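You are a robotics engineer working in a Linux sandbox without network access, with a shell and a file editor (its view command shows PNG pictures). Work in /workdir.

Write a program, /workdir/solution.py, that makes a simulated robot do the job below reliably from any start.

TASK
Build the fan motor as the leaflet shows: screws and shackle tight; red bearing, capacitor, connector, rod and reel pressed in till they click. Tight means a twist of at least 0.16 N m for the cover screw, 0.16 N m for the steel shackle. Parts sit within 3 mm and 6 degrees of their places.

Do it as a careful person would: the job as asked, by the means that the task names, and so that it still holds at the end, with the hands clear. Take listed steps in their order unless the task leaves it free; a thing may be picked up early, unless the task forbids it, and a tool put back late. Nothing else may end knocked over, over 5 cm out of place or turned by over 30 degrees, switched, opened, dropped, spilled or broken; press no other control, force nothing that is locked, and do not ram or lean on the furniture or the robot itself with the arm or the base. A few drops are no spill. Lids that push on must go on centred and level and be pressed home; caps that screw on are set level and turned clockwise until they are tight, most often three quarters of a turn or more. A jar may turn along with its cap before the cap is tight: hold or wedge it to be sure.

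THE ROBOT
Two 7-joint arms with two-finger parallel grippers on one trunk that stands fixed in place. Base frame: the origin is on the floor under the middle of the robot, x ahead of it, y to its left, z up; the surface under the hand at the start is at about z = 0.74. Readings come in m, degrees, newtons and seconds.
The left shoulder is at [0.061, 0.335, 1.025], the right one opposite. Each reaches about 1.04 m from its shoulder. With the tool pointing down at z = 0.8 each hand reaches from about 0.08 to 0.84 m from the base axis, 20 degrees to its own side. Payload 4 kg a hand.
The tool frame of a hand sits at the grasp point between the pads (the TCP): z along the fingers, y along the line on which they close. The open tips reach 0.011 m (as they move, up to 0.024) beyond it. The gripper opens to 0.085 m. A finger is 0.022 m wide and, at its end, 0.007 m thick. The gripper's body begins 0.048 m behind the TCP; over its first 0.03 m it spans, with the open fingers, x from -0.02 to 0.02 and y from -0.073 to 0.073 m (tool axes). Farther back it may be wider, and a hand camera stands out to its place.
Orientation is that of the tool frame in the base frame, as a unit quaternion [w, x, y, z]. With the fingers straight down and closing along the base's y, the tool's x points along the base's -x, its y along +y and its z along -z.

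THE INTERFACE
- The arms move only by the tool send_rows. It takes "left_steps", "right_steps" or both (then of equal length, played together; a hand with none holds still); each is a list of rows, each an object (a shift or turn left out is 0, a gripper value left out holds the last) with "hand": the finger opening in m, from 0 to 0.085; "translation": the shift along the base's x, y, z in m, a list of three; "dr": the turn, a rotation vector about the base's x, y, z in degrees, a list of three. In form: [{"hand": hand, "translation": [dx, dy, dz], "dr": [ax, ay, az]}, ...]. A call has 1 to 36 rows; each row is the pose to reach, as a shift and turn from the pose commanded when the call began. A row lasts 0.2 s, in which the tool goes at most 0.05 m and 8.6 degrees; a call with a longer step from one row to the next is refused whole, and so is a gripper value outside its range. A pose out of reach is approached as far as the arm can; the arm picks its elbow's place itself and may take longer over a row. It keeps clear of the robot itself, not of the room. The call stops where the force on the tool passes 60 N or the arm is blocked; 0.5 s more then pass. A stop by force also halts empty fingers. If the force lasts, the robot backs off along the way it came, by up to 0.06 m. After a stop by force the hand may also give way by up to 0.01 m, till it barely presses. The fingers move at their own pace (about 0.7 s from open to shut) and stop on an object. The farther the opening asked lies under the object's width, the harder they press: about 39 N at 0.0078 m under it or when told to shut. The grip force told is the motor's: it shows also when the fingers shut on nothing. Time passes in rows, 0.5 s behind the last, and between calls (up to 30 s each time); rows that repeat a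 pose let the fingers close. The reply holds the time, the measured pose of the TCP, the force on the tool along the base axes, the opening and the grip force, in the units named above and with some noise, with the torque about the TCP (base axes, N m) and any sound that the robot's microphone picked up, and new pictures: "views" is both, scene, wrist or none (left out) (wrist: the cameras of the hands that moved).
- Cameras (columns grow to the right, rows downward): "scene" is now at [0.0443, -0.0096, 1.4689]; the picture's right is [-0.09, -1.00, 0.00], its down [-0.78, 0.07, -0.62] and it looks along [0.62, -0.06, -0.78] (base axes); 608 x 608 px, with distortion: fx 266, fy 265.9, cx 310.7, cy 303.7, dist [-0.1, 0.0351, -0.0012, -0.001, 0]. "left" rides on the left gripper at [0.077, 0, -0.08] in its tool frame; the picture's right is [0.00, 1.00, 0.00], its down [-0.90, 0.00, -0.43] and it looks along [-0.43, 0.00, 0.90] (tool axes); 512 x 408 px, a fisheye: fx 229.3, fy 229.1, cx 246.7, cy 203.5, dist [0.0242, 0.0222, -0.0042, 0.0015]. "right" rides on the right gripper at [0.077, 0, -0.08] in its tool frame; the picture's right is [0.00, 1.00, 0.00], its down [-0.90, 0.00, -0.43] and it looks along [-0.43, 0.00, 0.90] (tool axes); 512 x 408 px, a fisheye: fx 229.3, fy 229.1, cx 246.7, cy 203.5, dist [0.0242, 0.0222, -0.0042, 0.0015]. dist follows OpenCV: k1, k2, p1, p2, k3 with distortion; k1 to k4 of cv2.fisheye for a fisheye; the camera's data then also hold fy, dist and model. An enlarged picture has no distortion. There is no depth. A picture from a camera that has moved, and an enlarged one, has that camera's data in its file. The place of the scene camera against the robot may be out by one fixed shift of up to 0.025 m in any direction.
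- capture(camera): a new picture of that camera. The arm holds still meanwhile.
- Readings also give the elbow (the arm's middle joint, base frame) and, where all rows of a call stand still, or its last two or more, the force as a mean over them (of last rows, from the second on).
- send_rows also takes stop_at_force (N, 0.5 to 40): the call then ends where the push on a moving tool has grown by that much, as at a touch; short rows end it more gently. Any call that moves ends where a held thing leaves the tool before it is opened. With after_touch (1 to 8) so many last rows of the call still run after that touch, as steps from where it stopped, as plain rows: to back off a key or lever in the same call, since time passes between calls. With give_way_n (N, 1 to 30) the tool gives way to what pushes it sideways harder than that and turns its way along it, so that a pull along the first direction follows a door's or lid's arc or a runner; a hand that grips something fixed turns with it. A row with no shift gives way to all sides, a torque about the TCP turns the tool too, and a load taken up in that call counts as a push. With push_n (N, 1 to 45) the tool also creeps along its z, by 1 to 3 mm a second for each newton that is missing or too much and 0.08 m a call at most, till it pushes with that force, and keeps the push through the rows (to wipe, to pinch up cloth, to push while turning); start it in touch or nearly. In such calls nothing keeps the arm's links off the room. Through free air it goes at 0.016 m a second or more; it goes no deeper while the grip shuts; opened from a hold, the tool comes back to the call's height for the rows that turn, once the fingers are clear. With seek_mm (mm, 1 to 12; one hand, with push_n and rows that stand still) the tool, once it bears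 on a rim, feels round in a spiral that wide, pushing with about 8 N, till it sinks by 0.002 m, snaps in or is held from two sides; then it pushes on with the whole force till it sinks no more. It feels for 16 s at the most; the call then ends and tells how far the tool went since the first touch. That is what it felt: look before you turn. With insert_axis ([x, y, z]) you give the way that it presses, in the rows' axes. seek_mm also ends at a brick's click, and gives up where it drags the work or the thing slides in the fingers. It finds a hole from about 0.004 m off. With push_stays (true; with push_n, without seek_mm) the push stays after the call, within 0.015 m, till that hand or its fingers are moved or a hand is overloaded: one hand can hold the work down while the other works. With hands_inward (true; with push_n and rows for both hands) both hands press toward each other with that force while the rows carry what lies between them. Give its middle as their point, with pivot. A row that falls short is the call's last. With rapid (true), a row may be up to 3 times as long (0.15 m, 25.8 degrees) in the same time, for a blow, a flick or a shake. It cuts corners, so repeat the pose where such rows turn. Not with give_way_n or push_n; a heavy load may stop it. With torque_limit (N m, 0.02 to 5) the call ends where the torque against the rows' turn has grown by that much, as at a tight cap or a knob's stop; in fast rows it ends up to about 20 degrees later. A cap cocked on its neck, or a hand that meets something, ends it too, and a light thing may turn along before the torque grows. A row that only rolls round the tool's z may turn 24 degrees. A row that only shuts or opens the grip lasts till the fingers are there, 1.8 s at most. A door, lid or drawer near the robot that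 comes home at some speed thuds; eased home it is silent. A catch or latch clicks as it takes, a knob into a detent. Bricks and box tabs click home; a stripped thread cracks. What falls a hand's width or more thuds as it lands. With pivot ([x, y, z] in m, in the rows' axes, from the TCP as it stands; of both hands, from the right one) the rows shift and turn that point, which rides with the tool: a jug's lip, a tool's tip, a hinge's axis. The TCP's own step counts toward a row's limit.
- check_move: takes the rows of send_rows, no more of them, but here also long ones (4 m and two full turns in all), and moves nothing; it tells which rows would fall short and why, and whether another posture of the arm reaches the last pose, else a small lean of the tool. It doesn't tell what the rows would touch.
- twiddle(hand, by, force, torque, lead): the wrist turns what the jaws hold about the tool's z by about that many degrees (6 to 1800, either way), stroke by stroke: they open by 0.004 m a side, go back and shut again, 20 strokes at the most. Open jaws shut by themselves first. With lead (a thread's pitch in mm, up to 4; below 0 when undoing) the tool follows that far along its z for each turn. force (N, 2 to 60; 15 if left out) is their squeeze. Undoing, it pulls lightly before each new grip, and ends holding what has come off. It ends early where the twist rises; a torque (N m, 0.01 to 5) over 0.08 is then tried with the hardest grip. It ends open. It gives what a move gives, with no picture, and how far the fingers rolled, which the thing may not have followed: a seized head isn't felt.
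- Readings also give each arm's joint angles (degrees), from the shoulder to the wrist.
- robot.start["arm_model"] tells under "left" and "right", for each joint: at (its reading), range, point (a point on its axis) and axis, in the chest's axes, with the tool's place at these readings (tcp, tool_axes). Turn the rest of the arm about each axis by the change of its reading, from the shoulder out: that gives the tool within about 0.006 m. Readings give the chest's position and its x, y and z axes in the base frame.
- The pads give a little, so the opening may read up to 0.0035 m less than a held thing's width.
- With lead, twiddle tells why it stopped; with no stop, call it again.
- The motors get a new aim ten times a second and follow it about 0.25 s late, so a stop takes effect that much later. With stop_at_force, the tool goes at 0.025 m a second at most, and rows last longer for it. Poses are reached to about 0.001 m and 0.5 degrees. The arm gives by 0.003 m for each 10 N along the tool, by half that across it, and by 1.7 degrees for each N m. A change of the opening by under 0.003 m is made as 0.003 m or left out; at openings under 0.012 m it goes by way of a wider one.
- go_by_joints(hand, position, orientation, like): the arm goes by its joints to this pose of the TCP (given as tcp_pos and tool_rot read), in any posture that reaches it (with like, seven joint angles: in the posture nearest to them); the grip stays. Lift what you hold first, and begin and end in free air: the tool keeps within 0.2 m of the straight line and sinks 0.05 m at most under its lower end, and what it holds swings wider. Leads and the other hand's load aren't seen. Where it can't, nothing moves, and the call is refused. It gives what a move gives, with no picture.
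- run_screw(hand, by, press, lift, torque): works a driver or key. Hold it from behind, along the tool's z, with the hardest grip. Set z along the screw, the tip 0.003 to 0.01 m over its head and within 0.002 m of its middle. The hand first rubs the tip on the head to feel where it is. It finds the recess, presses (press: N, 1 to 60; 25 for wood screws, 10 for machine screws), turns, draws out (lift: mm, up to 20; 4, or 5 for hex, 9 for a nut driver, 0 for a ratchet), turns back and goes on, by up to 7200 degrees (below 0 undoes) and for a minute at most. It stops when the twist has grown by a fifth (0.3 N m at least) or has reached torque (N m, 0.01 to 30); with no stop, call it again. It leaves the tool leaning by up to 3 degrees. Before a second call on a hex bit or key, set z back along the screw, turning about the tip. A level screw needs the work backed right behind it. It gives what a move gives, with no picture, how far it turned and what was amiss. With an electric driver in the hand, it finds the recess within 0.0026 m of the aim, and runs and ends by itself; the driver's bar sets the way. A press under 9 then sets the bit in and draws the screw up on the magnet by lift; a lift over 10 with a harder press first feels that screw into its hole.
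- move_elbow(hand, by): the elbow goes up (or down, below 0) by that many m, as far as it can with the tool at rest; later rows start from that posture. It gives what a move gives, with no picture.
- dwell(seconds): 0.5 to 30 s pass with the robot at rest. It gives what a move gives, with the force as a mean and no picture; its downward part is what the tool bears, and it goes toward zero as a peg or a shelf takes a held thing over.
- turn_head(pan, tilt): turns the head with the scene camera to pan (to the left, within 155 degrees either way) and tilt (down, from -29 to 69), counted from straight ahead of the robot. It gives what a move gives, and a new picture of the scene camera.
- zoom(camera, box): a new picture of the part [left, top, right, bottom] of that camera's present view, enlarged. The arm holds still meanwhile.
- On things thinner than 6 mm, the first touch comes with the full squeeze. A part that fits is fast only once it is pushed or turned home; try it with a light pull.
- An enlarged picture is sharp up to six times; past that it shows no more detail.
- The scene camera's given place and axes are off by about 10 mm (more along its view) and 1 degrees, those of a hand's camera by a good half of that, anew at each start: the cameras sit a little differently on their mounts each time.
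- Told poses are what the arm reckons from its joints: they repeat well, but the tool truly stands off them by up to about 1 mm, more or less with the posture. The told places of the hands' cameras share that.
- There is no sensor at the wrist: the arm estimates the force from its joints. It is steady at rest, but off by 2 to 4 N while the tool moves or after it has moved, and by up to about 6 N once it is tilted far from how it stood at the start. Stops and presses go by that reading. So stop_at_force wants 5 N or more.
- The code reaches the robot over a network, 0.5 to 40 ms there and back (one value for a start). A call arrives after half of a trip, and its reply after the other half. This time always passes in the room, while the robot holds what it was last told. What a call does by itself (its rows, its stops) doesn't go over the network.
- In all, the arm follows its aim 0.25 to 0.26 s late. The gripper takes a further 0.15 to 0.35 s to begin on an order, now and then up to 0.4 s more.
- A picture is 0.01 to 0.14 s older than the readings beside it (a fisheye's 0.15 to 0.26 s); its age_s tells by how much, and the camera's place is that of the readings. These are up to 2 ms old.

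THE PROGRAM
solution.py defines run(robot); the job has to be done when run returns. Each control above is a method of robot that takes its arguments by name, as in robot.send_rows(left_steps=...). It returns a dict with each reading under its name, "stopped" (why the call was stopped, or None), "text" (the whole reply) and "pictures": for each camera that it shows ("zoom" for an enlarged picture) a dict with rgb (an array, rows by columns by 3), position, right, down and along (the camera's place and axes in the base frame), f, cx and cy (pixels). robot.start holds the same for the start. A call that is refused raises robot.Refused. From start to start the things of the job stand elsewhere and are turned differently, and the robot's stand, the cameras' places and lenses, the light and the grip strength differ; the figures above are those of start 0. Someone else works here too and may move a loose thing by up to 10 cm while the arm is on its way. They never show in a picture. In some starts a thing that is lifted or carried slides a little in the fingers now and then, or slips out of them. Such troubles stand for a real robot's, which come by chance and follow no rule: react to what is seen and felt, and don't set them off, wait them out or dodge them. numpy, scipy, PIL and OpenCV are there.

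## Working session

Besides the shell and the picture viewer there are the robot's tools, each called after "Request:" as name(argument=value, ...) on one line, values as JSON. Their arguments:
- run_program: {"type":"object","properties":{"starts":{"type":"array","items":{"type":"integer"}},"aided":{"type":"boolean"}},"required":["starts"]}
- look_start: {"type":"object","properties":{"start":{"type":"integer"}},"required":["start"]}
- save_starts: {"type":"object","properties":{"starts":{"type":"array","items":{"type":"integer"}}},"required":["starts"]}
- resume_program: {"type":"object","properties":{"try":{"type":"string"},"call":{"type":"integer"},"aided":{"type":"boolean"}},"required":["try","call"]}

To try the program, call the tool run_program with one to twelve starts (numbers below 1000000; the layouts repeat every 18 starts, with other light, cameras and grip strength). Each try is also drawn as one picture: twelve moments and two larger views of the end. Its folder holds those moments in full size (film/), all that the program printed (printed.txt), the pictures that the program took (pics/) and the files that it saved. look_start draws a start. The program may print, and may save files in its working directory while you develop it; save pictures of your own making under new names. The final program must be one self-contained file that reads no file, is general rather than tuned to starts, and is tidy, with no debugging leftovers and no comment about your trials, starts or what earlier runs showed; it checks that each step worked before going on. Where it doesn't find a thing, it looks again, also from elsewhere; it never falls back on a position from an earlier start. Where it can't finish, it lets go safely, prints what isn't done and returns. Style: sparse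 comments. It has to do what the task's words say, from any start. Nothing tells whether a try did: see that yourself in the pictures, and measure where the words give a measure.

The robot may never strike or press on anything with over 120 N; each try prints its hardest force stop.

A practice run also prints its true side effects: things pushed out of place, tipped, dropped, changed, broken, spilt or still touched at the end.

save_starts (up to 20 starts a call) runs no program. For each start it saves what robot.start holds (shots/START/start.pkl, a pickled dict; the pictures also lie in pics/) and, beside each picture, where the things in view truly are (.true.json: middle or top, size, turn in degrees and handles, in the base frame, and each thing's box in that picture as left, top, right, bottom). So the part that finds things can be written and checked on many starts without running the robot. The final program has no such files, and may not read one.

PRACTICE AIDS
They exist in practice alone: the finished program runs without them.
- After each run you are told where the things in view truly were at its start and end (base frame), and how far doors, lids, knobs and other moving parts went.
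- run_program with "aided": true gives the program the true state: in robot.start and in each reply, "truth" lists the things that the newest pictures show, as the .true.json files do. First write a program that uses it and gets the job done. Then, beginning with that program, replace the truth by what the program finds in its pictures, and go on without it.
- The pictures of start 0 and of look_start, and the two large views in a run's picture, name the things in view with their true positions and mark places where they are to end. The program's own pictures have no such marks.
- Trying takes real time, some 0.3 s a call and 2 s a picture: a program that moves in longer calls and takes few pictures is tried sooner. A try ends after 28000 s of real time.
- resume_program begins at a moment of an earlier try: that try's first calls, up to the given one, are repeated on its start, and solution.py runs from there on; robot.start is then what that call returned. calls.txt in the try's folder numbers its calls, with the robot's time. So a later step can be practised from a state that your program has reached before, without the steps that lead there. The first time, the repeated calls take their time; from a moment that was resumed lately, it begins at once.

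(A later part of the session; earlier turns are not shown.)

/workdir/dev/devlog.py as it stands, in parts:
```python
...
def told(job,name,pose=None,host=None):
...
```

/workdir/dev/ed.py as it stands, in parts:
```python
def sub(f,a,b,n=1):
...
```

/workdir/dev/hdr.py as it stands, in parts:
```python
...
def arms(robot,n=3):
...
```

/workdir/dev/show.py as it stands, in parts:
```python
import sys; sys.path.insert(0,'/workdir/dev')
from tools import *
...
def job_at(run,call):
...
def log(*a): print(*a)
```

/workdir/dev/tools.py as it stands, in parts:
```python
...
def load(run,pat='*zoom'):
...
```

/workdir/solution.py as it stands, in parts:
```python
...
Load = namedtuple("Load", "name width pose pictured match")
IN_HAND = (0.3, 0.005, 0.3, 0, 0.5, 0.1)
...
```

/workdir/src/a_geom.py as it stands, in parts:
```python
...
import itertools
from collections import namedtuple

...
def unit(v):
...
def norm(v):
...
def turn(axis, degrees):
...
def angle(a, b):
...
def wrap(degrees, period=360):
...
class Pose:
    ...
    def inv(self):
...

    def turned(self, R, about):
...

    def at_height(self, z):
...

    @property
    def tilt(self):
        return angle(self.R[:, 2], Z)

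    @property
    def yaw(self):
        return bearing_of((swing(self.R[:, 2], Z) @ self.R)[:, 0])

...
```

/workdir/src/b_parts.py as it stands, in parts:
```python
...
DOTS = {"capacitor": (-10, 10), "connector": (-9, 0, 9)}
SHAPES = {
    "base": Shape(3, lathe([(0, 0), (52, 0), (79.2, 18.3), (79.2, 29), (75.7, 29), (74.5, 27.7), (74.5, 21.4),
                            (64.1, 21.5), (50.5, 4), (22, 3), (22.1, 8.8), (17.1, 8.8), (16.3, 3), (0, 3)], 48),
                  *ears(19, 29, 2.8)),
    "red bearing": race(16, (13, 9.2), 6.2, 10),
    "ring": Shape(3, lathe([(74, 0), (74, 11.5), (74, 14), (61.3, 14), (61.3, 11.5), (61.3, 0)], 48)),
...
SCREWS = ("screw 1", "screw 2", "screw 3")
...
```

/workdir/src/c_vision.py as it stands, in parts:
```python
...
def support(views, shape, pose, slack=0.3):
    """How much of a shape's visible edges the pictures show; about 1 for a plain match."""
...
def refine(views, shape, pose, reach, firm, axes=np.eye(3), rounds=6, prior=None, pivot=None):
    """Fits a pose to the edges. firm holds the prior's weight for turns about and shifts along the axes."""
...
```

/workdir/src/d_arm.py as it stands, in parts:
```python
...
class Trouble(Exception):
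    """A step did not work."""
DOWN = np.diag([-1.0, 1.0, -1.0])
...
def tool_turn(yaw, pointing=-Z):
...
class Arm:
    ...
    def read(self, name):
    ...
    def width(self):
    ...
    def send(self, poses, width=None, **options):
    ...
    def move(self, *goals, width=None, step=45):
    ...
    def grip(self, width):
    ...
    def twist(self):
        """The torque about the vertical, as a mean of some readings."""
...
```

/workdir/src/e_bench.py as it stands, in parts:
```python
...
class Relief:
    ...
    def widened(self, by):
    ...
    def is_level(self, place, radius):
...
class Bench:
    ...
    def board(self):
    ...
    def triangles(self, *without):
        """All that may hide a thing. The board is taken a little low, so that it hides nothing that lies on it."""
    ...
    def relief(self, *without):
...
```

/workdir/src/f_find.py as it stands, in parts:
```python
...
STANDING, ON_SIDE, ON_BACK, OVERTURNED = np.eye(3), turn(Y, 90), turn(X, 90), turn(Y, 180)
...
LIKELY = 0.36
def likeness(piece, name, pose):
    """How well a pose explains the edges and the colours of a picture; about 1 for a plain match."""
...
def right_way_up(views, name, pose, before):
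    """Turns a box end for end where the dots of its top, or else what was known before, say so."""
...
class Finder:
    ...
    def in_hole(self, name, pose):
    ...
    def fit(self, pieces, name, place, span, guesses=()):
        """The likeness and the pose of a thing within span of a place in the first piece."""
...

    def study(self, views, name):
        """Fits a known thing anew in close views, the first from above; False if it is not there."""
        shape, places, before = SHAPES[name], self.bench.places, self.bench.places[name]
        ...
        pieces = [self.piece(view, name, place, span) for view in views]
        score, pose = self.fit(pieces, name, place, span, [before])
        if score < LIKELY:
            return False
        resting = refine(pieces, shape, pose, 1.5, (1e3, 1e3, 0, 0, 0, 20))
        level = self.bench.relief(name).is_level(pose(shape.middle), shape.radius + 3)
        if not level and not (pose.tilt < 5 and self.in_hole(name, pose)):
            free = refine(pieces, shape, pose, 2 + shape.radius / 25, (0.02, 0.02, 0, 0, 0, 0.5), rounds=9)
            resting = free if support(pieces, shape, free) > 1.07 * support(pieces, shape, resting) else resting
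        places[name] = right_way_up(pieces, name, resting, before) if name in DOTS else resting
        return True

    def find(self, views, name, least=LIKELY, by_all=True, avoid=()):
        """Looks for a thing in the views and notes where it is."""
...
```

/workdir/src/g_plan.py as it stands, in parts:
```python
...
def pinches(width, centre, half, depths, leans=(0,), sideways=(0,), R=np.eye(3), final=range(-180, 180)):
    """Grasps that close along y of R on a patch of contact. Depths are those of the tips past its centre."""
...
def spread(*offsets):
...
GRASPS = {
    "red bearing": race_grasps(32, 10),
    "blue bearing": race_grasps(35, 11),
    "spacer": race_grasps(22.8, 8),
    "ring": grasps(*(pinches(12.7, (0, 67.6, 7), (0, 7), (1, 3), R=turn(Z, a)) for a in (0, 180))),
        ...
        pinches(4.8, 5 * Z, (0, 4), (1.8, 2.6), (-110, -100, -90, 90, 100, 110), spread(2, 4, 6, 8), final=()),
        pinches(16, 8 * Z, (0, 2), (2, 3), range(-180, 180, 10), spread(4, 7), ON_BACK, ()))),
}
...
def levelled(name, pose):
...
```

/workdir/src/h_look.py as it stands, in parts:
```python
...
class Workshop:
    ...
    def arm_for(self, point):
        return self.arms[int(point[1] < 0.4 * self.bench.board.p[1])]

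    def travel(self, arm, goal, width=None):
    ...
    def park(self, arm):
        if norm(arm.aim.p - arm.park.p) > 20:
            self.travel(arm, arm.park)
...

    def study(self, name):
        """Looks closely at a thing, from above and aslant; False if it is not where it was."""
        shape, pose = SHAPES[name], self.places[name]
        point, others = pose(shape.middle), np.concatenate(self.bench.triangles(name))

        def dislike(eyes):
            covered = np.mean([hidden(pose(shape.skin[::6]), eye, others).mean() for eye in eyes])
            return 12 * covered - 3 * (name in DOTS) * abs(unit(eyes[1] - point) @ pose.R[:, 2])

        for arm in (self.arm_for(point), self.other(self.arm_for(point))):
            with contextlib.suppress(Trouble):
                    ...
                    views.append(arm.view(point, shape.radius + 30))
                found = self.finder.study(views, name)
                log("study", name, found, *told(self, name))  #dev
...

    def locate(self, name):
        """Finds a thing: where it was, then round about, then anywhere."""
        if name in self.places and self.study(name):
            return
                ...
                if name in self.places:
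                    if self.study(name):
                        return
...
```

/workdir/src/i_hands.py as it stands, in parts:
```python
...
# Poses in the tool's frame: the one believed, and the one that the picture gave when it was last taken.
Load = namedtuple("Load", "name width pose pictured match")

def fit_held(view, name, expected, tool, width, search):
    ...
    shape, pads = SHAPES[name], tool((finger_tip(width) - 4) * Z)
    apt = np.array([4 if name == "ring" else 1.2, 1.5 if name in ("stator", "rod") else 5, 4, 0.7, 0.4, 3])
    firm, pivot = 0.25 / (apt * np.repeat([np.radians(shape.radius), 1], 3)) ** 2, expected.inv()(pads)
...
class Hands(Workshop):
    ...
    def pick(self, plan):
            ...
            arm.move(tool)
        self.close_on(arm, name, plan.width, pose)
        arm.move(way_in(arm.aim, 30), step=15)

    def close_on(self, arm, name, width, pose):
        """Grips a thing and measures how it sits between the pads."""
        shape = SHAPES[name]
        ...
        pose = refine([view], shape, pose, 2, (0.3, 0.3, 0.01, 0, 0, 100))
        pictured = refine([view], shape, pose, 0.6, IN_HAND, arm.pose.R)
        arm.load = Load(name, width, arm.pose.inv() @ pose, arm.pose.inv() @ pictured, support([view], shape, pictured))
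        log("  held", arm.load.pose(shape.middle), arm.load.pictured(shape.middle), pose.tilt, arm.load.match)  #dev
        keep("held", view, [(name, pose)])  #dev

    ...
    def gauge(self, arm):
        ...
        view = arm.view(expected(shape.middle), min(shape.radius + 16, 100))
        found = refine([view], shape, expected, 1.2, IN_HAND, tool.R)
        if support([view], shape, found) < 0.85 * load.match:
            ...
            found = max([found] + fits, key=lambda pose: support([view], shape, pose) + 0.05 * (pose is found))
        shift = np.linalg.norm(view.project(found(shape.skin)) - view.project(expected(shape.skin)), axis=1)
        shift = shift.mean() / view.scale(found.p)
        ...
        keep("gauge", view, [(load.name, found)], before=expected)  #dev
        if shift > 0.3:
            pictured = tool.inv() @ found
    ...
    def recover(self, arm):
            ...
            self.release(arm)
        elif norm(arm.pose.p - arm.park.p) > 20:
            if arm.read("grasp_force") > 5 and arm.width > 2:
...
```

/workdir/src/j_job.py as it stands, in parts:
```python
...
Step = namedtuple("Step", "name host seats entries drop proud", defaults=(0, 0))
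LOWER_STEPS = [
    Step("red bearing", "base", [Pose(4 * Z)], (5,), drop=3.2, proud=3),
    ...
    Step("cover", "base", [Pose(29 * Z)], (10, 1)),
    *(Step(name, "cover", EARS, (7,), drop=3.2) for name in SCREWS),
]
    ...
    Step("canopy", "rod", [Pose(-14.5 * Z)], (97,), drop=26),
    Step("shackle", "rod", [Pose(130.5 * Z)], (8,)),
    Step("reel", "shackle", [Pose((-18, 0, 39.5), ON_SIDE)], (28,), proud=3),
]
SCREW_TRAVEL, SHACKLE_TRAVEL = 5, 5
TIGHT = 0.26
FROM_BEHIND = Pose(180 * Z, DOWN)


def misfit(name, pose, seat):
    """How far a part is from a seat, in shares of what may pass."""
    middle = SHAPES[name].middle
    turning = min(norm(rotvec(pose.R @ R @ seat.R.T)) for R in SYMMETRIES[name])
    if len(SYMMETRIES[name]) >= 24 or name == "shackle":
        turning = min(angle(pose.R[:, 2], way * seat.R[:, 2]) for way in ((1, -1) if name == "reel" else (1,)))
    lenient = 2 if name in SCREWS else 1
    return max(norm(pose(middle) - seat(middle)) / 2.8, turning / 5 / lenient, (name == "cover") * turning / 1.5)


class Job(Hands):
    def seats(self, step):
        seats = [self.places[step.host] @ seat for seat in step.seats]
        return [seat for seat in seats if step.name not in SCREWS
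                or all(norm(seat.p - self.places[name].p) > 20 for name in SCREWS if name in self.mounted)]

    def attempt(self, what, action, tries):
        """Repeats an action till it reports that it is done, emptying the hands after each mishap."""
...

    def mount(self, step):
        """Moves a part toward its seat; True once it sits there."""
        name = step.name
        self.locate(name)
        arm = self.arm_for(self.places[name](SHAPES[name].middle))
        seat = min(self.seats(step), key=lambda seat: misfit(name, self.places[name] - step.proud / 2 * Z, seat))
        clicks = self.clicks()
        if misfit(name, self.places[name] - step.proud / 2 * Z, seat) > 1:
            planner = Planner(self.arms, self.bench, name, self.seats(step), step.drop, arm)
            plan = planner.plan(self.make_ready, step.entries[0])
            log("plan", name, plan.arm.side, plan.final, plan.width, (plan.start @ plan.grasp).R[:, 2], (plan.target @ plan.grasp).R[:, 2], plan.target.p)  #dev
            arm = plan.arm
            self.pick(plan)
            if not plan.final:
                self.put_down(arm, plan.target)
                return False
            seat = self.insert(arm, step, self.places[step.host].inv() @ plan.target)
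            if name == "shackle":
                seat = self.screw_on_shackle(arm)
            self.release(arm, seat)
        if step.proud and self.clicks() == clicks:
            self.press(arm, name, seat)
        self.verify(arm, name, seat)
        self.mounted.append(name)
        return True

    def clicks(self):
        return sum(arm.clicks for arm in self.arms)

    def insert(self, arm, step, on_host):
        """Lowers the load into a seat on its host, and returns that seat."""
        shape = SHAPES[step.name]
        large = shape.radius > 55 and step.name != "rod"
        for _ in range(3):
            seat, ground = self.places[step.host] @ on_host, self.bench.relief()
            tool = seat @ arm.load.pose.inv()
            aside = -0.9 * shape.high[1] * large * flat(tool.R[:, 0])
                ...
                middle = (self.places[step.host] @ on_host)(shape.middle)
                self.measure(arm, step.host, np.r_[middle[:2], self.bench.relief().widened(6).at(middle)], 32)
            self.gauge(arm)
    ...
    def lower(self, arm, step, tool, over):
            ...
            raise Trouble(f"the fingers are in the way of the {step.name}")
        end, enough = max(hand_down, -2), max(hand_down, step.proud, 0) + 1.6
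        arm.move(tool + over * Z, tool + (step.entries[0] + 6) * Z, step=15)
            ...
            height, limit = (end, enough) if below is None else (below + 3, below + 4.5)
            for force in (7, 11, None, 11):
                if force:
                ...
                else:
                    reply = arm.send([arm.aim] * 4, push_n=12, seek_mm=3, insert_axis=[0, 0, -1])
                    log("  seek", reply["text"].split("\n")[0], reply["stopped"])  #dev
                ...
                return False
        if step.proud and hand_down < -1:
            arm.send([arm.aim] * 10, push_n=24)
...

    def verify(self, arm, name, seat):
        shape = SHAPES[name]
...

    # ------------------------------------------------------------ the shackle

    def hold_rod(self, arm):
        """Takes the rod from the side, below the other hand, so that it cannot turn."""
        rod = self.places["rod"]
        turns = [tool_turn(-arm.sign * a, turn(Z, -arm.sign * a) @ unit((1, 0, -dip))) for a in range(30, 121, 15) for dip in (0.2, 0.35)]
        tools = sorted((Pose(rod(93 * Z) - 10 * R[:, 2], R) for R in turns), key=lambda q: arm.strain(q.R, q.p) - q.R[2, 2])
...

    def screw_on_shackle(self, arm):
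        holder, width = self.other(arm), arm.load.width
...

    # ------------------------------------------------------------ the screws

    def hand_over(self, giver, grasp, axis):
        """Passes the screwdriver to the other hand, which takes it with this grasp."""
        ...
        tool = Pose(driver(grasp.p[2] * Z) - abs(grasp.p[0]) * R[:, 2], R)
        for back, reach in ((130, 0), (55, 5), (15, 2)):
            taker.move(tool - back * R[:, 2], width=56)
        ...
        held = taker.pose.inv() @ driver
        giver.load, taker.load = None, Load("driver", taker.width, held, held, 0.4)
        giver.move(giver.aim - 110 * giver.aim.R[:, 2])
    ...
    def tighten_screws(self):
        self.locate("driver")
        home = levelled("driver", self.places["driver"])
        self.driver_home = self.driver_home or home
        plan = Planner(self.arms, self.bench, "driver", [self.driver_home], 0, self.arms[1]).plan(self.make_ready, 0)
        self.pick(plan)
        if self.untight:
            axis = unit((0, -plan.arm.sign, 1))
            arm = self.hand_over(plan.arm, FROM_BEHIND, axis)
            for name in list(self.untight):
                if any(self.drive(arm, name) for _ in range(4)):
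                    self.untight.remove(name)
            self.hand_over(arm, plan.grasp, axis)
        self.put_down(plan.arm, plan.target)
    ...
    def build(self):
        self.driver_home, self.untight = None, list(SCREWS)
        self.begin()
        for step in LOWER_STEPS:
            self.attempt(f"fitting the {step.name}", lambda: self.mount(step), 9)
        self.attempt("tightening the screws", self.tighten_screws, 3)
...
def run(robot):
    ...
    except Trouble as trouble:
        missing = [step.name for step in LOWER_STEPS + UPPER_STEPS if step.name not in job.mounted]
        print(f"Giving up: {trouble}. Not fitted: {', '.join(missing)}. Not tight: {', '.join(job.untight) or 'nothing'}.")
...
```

```bash
cd /workdir; cat > /tmp/e2.py <<'E'
import sys,re; sys.path.insert(0,'/workdir/dev')
from ed import sub
def between(f,a,b,new):
    p=f'/workdir/src/{f}.py'; s=open(p).read(); i=s.index(a); j=s.index(b,i); open(p,'w').write(s[:i]+new+s[j:])
sub('i_hands','1.5 if name in ("stator", "rod") else 5','2.5 if name in ("stator", "rod") else 5')
sub('i_hands','"name width pose pictured match"','"name width pose pictured"')
sub('i_hands','''        pictured = refine([view], shape, pose, 0.6, IN_HAND, arm.pose.R)
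        arm.load = Load(name, width, arm.pose.inv() @ pose, arm.pose.inv() @ pictured, support([view], shape, pictured))
        log("  held", arm.load.pose(shape.middle), arm.load.pictured(shape.middle), pose.tilt, arm.load.match)  #dev
''','''        pictured = fit_held(view, name, pose, arm.pose, width, False)
        arm.load = Load(name, width, arm.pose.inv() @ pose, arm.pose.inv() @ pictured)
        log("  held", arm.load.pose(shape.middle), arm.load.pictured(shape.middle), pose.tilt, support([view], shape, pictured))  #dev
''')
between('i_hands','        found = refine([view], shape, expected, 1.2, IN_HAND','        shift = np.linalg.norm','''        found = fit_held(view, load.name, expected, tool, load.width, True)
''')
sub('i_hands','if shift > 0.3:','if shift > (0.5 if load.name in SCREWS else 0.15):')
# seated study
sub('f_find','''    def study(self, views, name):
''','''    def fit_seated(self, pieces, name, seat):
        """The likeness and the pose of a thing that is in a seat or stuck on the way in."""
        shape = SHAPES[name]
        turns = [np.eye(3)] + [turn(axis, by) for axis in (X, Y, Z) for by in (-6, -3, 3, 6)]
        starts = [seat.turned(R, seat(shape.middle)) + lift * Z for R in turns for lift in (0, 3, 6)]
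        starts = [seat] + sorted(starts, key=lambda pose: -support(pieces, shape, pose, 1))[:3]
        tilting = 2 / shape.radius ** 1.5
        fits = [refine(pieces, shape, pose, 2, (tilting, tilting, 0.002, 0, 0, 0.1), rounds=8, prior=seat) for pose in starts]
        pose = max(fits, key=lambda pose: support(pieces, shape, pose))
        return np.mean([likeness(piece, name, pose) for piece in pieces]), pose

    def study(self, views, name, seat):
''')
between('f_find','        score, pose = self.fit(pieces, name, place, span, [before])','    def find(self','''        score, pose = self.fit(pieces, name, place, span, [before])
        seated = self.fit_seated(pieces, name, seat) if seat else (0, None)
        log("  likeness", score, seated[0])  #dev
        if max(score, seated[0]) < LIKELY:
            return False
        pose = seated[1] if seat and seated[0] > score - 0.05 else self.fit_resting(pieces, name, pose)
        places[name] = right_way_up(pieces, name, pose, before) if name in DOTS else pose
        return True

''')
sub('f_find','''    def fit_seated(self''','''    def fit_resting(self, pieces, name, pose):
        """Fits a pose closely; on uneven ground it may tilt."""
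        shape = SHAPES[name]
        resting = refine(pieces, shape, pose, 1.5, (1e3, 1e3, 0, 0, 0, 20))
        if self.bench.relief(name).is_level(pose(shape.middle), shape.radius + 3) or pose.tilt < 5 and self.in_hole(name, pose):
            return resting
        free = refine(pieces, shape, pose, 2 + shape.radius / 25, (0.02, 0.02, 0, 0, 0, 0.5), rounds=9)
        return free if support(pieces, shape, free) > 1.07 * support(pieces, shape, resting) else resting

    def fit_seated(self''')
sub('h_look','''    def study(self, name):
''','''    def study(self, name, seats):
''')
sub('h_look','''        point, others = pose(shape.middle), np.concatenate(self.bench.triangles(name))
''','''        point, others = pose(shape.middle), np.concatenate(self.bench.triangles(name))
        seat = next((seat for seat in seats if norm(seat(shape.middle) - point) < 10), None)
        first = self.arm_for(point)
''')
sub('h_look','for arm in (self.arm_for(point), self.other(self.arm_for(point))):','for arm in (first, self.other(first)):')
sub('h_look','self.finder.study(views, name)','self.finder.study(views, name, seat)')
sub('h_look','def locate(self, name):','def locate(self, name, seats=()):')
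sub('h_look','if name in self.places and self.study(name):','if name in self.places and self.study(name, seats):')
sub('h_look','                    if self.study(name):','                    if self.study(name, seats):')
sub('h_look','''        return self.arms[int(point[1] < 0.4 * self.bench.board.p[1])]
''','''        """The arm on a point's side; near the middle, the one that is at work."""
        divide = 0.4 * self.bench.board.p[1] - sum(90 * arm.sign for arm in self.arms if not arm.parked)
        return self.arms[int(point[1] < divide)]
''')
sub('h_look','        if norm(arm.aim.p - arm.park.p) > 20:','        if not arm.parked:')
sub('i_hands','elif norm(arm.pose.p - arm.park.p) > 20:','elif not arm.parked:')
sub('d_arm','''    @property
    def camera(self):''','''    @property
    def parked(self):
        return norm(self.aim.p - self.park.p) < 20

    @property
    def camera(self):''')
sub('g_plan','''        pinches(16, 8 * Z, (0, 2), (2, 3), range(-180, 180, 10), spread(4, 7), ON_BACK, ()))),''',
'''        *(pinches(16.3, 8 * Z, (0, 2), (1.5, 2.3, 3), range(-40, 41, 5), spread(3, 5, 7),
                  turn(Y, 10.5) @ turn(Z, -90) @ ON_BACK @ turn(Z, a), ()) for a in (0, 180)))),''')
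sub('j_job','(7,), drop=3.2) for name in SCREWS','(7,), drop=0.5) for name in SCREWS')
between('j_job','def misfit(','class Job','''def misfit(name, pose, seat):
    """How far a part is from a seat, in shares of what may pass."""
    middle = SHAPES[name].middle
    tilt = min(angle(pose.R[:, 2], way * seat.R[:, 2]) for way in ((1, -1) if name == "reel" else (1,)))
    count = len(SYMMETRIES[name])
    spin = abs(wrap(pose.yaw - seat.yaw, 360 / count)) if count < 24 and name != "shackle" else 0
    limits = {"cover": (2.5, 1.5, 0.8), "ring": (2.5, 1.8, 5), **dict.fromkeys(SCREWS, (2.2, 10, 5))}.get(name, (2.8, 5, 5))
    return max(np.divide((norm(pose(middle) - seat(middle)), tilt, spin), limits))


''')
between('j_job','    def mount(self','    def clicks(self','''    def mount(self, step):
        """Takes a part one move nearer to its seat; True once it is seen to sit there."""
        name = step.name
        self.locate(name, self.seats(step))
        arm = self.arm_for(self.places[name](SHAPES[name].middle))
        if name == "cover" and norm(self.places[name].p - self.seats(step)[0].p) < 10:
            self.measure_motor(arm)
        home = name in self.home or not step.proud and name != "shackle"
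        pose = self.places[name] + (0 if home else -step.proud / 2 if step.proud else SHACKLE_TRAVEL / 2) * Z
        seat = min(self.seats(step), key=lambda seat: misfit(name, pose, seat))
        log("misfit", name, misfit(name, pose, seat), pose.p - seat.p, pose.tilt, pose.yaw - seat.yaw, home)  #dev
        if misfit(name, pose, seat) <= 1 and home:
            self.places[name] = Pose(seat.p, turn(Z, pose.yaw)) if name in ("cover", "bracket", "shackle") else seat
            self.mounted.append(name)
            return True
        self.home.discard(name)
        clicks = self.clicks()
        if misfit(name, pose, seat) > 1 or name == "shackle":
            plan = Planner(self.arms, self.bench, name, self.seats(step), step.drop, arm).plan(self.make_ready, step.entries[0])
            log("plan", name, plan.arm.side, plan.final, plan.width, (plan.start @ plan.grasp).R[:, 2], (plan.target @ plan.grasp).R[:, 2], plan.target.p)  #dev
            arm = plan.arm
            self.pick(plan)
            if not plan.final:
                self.put_down(arm, plan.target)
                return False
            clicks = self.clicks()
            seat = self.insert(arm, step, self.places[step.host].inv() @ plan.target)
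            self.release(arm, self.screw_on_shackle(arm) if name == "shackle" else seat)
        if step.proud and self.clicks() == clicks:
            self.press(arm, name, seat)
            self.presses[name] += 1
        if self.clicks() > clicks or self.presses[name] > 2 or name == "shackle":
            self.home.add(name)
        return False

''')
sub('j_job','''class Job(Hands):
''','''class Job(Hands):
    def __init__(self, robot):
        super().__init__(robot)
        self.home, self.presses = set(), Counter()
        self.untight, self.driver_rest = list(SCREWS), None

''')
sub('a_geom','from collections import namedtuple','from collections import Counter, namedtuple')
sub('j_job','''        self.driver_home, self.untight = None, list(SCREWS)
''','')
between('j_job','    def verify(self','    # ------------------------------------------------------------ the shackle','')
sub('j_job','[Pose(130.5 * Z)], (8,))','[Pose(125.5 * Z)], (13,), proud=SHACKLE_TRAVEL)')
sub('j_job','SCREW_TRAVEL, SHACKLE_TRAVEL = 5, 5\n','')
sub('j_job','LOWER_STEPS = [','SCREW_TRAVEL, SHACKLE_TRAVEL = 5, 5\nLOWER_STEPS = [')
sub('j_job','''        home = name in self.home or not step.proud and name != "shackle"
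        pose = self.places[name] + (0 if home else -step.proud / 2 if step.proud else SHACKLE_TRAVEL / 2) * Z
''','''        home = name in self.home or not step.proud
        pose = self.places[name] - (0 if home else step.proud / 2) * Z
''')
sub('j_job','''        if step.proud and self.clicks() == clicks:
''','''        if step.proud and self.clicks() == clicks and name != "shackle":
''')
sub('j_job','if step.proud and hand_down < -1:','if step.proud and hand_down < -1 and step.name != "shackle":')
sub('j_job','''        rod = self.places["rod"]
        return Pose(rod((130.5 - SHACKLE_TRAVEL) * Z), turn(Z, tight.yaw))''','''        return Pose((self.places["rod"] @ STEPS["shackle"].seats[0]).p, turn(Z, tight.yaw))''')
sub('j_job','TIGHT = 0.26\nFROM_BEHIND = Pose(180 * Z, DOWN)\n','STEPS = {step.name: step for step in LOWER_STEPS + UPPER_STEPS}\nTIGHT = 0.26\n')
sub('j_job','[step.name for step in LOWER_STEPS + UPPER_STEPS if step.name not in job.mounted]','[name for name in STEPS if name not in job.mounted]')
sub('j_job','self.measure(arm, step.host, np.r_[middle[:2], self.bench.relief().widened(6).at(middle)], 32)',
 '''if step.name in SCREWS:
                    self.measure(arm, "cover", middle - 3 * Z, 14)
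                else:
                    self.measure(arm, step.host, np.r_[middle[:2], self.bench.relief().widened(6).at(middle)], 32)''')
sub('j_job','end, enough = max(hand_down, -2), max(hand_down, step.proud, 0) + 1.6','''end, enough = max(hand_down - 0.5, -3), max(hand_down * (step.drop > 1), step.proud, 0) + 1.8''')
sub('j_job','for force in (7, 11, None, 11):','for force, seek in ((7, 0), (11, 0), (0, 3), (11, 0), (0, 2), (11, 0)):')
sub('j_job','seek_mm=3','seek_mm=seek')
between('j_job','    def hand_over(','        for back, reach in','''    def hand_over(self, giver, toward, grasp=None):
        """Passes the screwdriver to the other hand, which takes it with this grasp or else from behind."""
        taker, shape, axis = self.other(giver), SHAPES["driver"], unit((0, toward, 1))
        R = tool_turn(90 * toward, axis * (1, 1, -1)) @ GRASPS["driver"].R[0].T
        planned = Pose(self.bench.board((-40, -170 * toward, 230)) - 124 * axis, R)
        grasp = grasp or Pose(180 * Z, R.T @ tool_turn(180, -axis))
        self.travel(giver, planned @ giver.load.pose.inv())
        driver, R = giver.pose @ giver.load.pose, R @ grasp.R
        tool = planned @ grasp + driver(grasp.p[2] * Z) - planned(grasp.p[2] * Z)
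''')
sub('j_job','Load("driver", taker.width, held, held, 0.4)','Load("driver", taker.width, held, held)')
sub('j_job','''        home = levelled("driver", self.places["driver"])
        self.driver_home = self.driver_home or home
''','''        self.driver_rest = self.driver_rest or levelled("driver", self.places["driver"])
''')
sub('j_job','[self.driver_home]','[self.driver_rest]')
sub('j_job','''            axis = unit((0, -plan.arm.sign, 1))
            arm = self.hand_over(plan.arm, FROM_BEHIND, axis)
''','''            arm = self.hand_over(plan.arm, -plan.arm.sign)
''')
sub('j_job','self.hand_over(arm, plan.grasp, axis)','self.hand_over(arm, -plan.arm.sign, plan.grasp)')
s=open('/workdir/src/j_job.py').read().replace('self.mount(step), 9)','self.mount(step), 14)'); open('/workdir/src/j_job.py','w').write(s)
E
python3 /tmp/e2.py && python3 dev/build.py && cat dev/ed.py; cat > /tmp/p2.py <<'E'
import sys; sys.path.insert(0,'/workdir/dev')
from show import *
for run,call,name in (('031_start2',339,'screw 1'),('031_start7',437,'screw 3'),('031_start7',327,'screw 2'),('031_start3',404,'screw 2'),('031_start10',326,'screw 1')):
    job=job_at(run,call); step=STEPS[name]
    t=time.time(); P=Planner(job.arms,job.bench,name,job.seats(step),step.drop,job.arms[1])
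    try:
        side,g,end=P.next_move(); T=P.table; i=P.start.choose(side,g); j=end.choose(side,g)
        print(run,side,end is P.seats,T.width[g],T.p[g],P.start.R[i][:,2],end.R[j][:,2],P.start.cost[side,i],end.cost[side,j],T.cost[g],time.time()-t)
    except Trouble as e: print(e)
E
OMP_NUM_THREADS=1 python3 /tmp/p2.py
```

```text
2126 lines
def sub(f,a,b,n=1):
    f='/workdir/src/'+f+'.py' if '/' not in f else f
    s=open(f).read(); assert s.count(a)>=1,(f,a); assert n!=1 or s.count(a)==1,('many',f,a); open(f,'w').write(s.replace(a,b))
031_start2 0 False 16.3 [-16.25  13.01  11.01] [-0.01 -0.02 -1.  ] [-0.02  0.01 -1.  ] 0.12386829884226241 0.14213415503029175 0.0740513010305783 2.417483329772949
031_start7 1 False 16.3 [-21.26  -8.92  11.94] [-0.16 -0.04 -0.99] [ 0.07  0.05 -1.  ] 1.098445063827217 0.3972262484863856 0.8096940653243156 1.6912884712219238
031_start7 1 True 9.0 [-7.    0.   32.32] [ 0. -0. -1.] [-0. -0. -1.] 0.0404070036361469 1.0419525894413337 0.2177777777777778 1.5944139957427979
031_start3 1 False 9.0 [-19.13   0.    16.87] [-0. -0. -1.] [ 0. -0. -1.] 0.013190247561602477 0.1589448929582754 0.0 2.2439920902252197
031_start10 1 True 9.0 [ 7.    0.   32.32] [ 0.  0. -1.] [-0. -0. -1.] 0.0009928249990599517 1.0272072458259471 0.2177777777777778 1.740203857421875
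```

```bash
cd /workdir; cat > /tmp/e3.py <<'E'
import sys,re; sys.path.insert(0,'/workdir/dev')
from ed import sub
def between(f,a,b,new):
    p=f'/workdir/src/{f}.py'; s=open(p).read(); i=s.index(a); j=s.index(b,i); open(p,'w').write(s[:i]+new+s[j:])
between('j_job','        if misfit(name, pose, seat) <= 1 and home:','    def clicks(self','''        in_place = misfit(name, pose, seat) <= 1
        if in_place and home:
            self.places[name] = Pose(seat.p, turn(Z, pose.yaw)) if name in ("cover", "bracket", "shackle") else seat
            self.mounted.append(name)
            return True
        self.home.discard(name)
        clicks = self.clicks()
        if not in_place or name == "shackle":
            plan = Planner(self.arms, self.bench, name, self.seats(step), step.drop, arm).plan(self.make_ready, step.entries[0])
            log("plan", name, plan.arm.side, plan.final, plan.width, plan.grasp.p, (plan.start @ plan.grasp).R[:, 2], (plan.target @ plan.grasp).R[:, 2], plan.target.p)  #dev
            arm = plan.arm
            self.pick(plan)
            if not in_place:
                self.lift(arm)
                if not plan.final:
                    self.put_down(arm, plan.target)
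                    return False
                clicks = self.clicks()
                seat = self.insert(arm, step, self.places[step.host].inv() @ plan.target)
            if name == "shackle":
                self.screw_on_shackle(arm)
                self.home.add(name)
                return False
            self.release(arm, seat)
        if step.proud and self.clicks() == clicks:
            self.press(arm, name, seat)
            self.presses[name] += 1
        if self.clicks() > clicks or self.presses[name] > 2:
            self.home.add(name)
        return False

''')
sub('i_hands','''        self.close_on(arm, name, plan.width, pose)
        arm.move(way_in(arm.aim, 30), step=15)
''','''        self.close_on(arm, name, plan.width, pose)

    def lift(self, arm):
        arm.move(way_in(arm.aim, 30), step=15)
''')
sub('i_hands','''            arm.move(way_in(arm.aim, 30), step=15)
            held =''','''            self.lift(arm)
            held =''')
sub('j_job','''        self.pick(plan)
        if self.untight:''','''        self.pick(plan)
        self.lift(plan.arm)
        if self.untight:''')
between('j_job','    def screw_on_shackle(self','    # ------------------------------------------------------------ the screws','''    def wind_shackle(self, arm):
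        """Turns the shackle clockwise, taking a new grip after each half turn, till it is tight."""
        start = arm.pose @ arm.load.pose
        axis, width = start.p, arm.load.width
        for _ in range(14):
            rest, by = arm.twist(), np.clip(arm.roll + 125, 8, 270)
            rows = [arm.aim.turned(turn(Z, -a), axis) - (0.8 + 1.75 * a / 360) * Z for a in np.linspace(0, by, int(by / 8) + 2)]
            stopped = arm.send(rows + rows[-1:], torque_limit=0.22)["stopped"]
            log("  stroke", by, (arm.pose @ arm.load.pose).p - start.p, stopped, arm.read("wrist_force"), rest, arm.roll, *told(self, "shackle", arm.pose @ arm.load.pose))  #dev
            if stopped and self.turn_till_tight(arm, axis, rest):
                arm.send([arm.aim.turned(turn(Z, 1), axis)])
                return
            arm.move(arm.aim + 0.8 * Z)
            if arm.roll < -60:
                held = arm.pose
                arm.grip(56)
                arm.send([held.turned(turn(Z, a), axis) for a in np.linspace(7.5, 180, 24)])
                arm.grip(0)
                if not width - 3.6 < arm.width < width + 3:
                    raise Trouble("the shackle has left the stud")
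        raise Trouble("the shackle does not get tight")

    def screw_on_shackle(self, arm):
        holder = self.other(arm)
        try:
            self.hold_rod(holder)
            self.wind_shackle(arm)
        finally:
            if not holder.parked:
                holder.grip(50)
                holder.move(holder.aim - 170 * holder.aim.R[:, 2])
                holder.move(Pose(holder.aim.p, holder.park.R).at_height(1060), holder.park)
            self.release(arm)

''')
E
python3 /tmp/e3.py && python3 dev/build.py
```

```text
2139 lines
```

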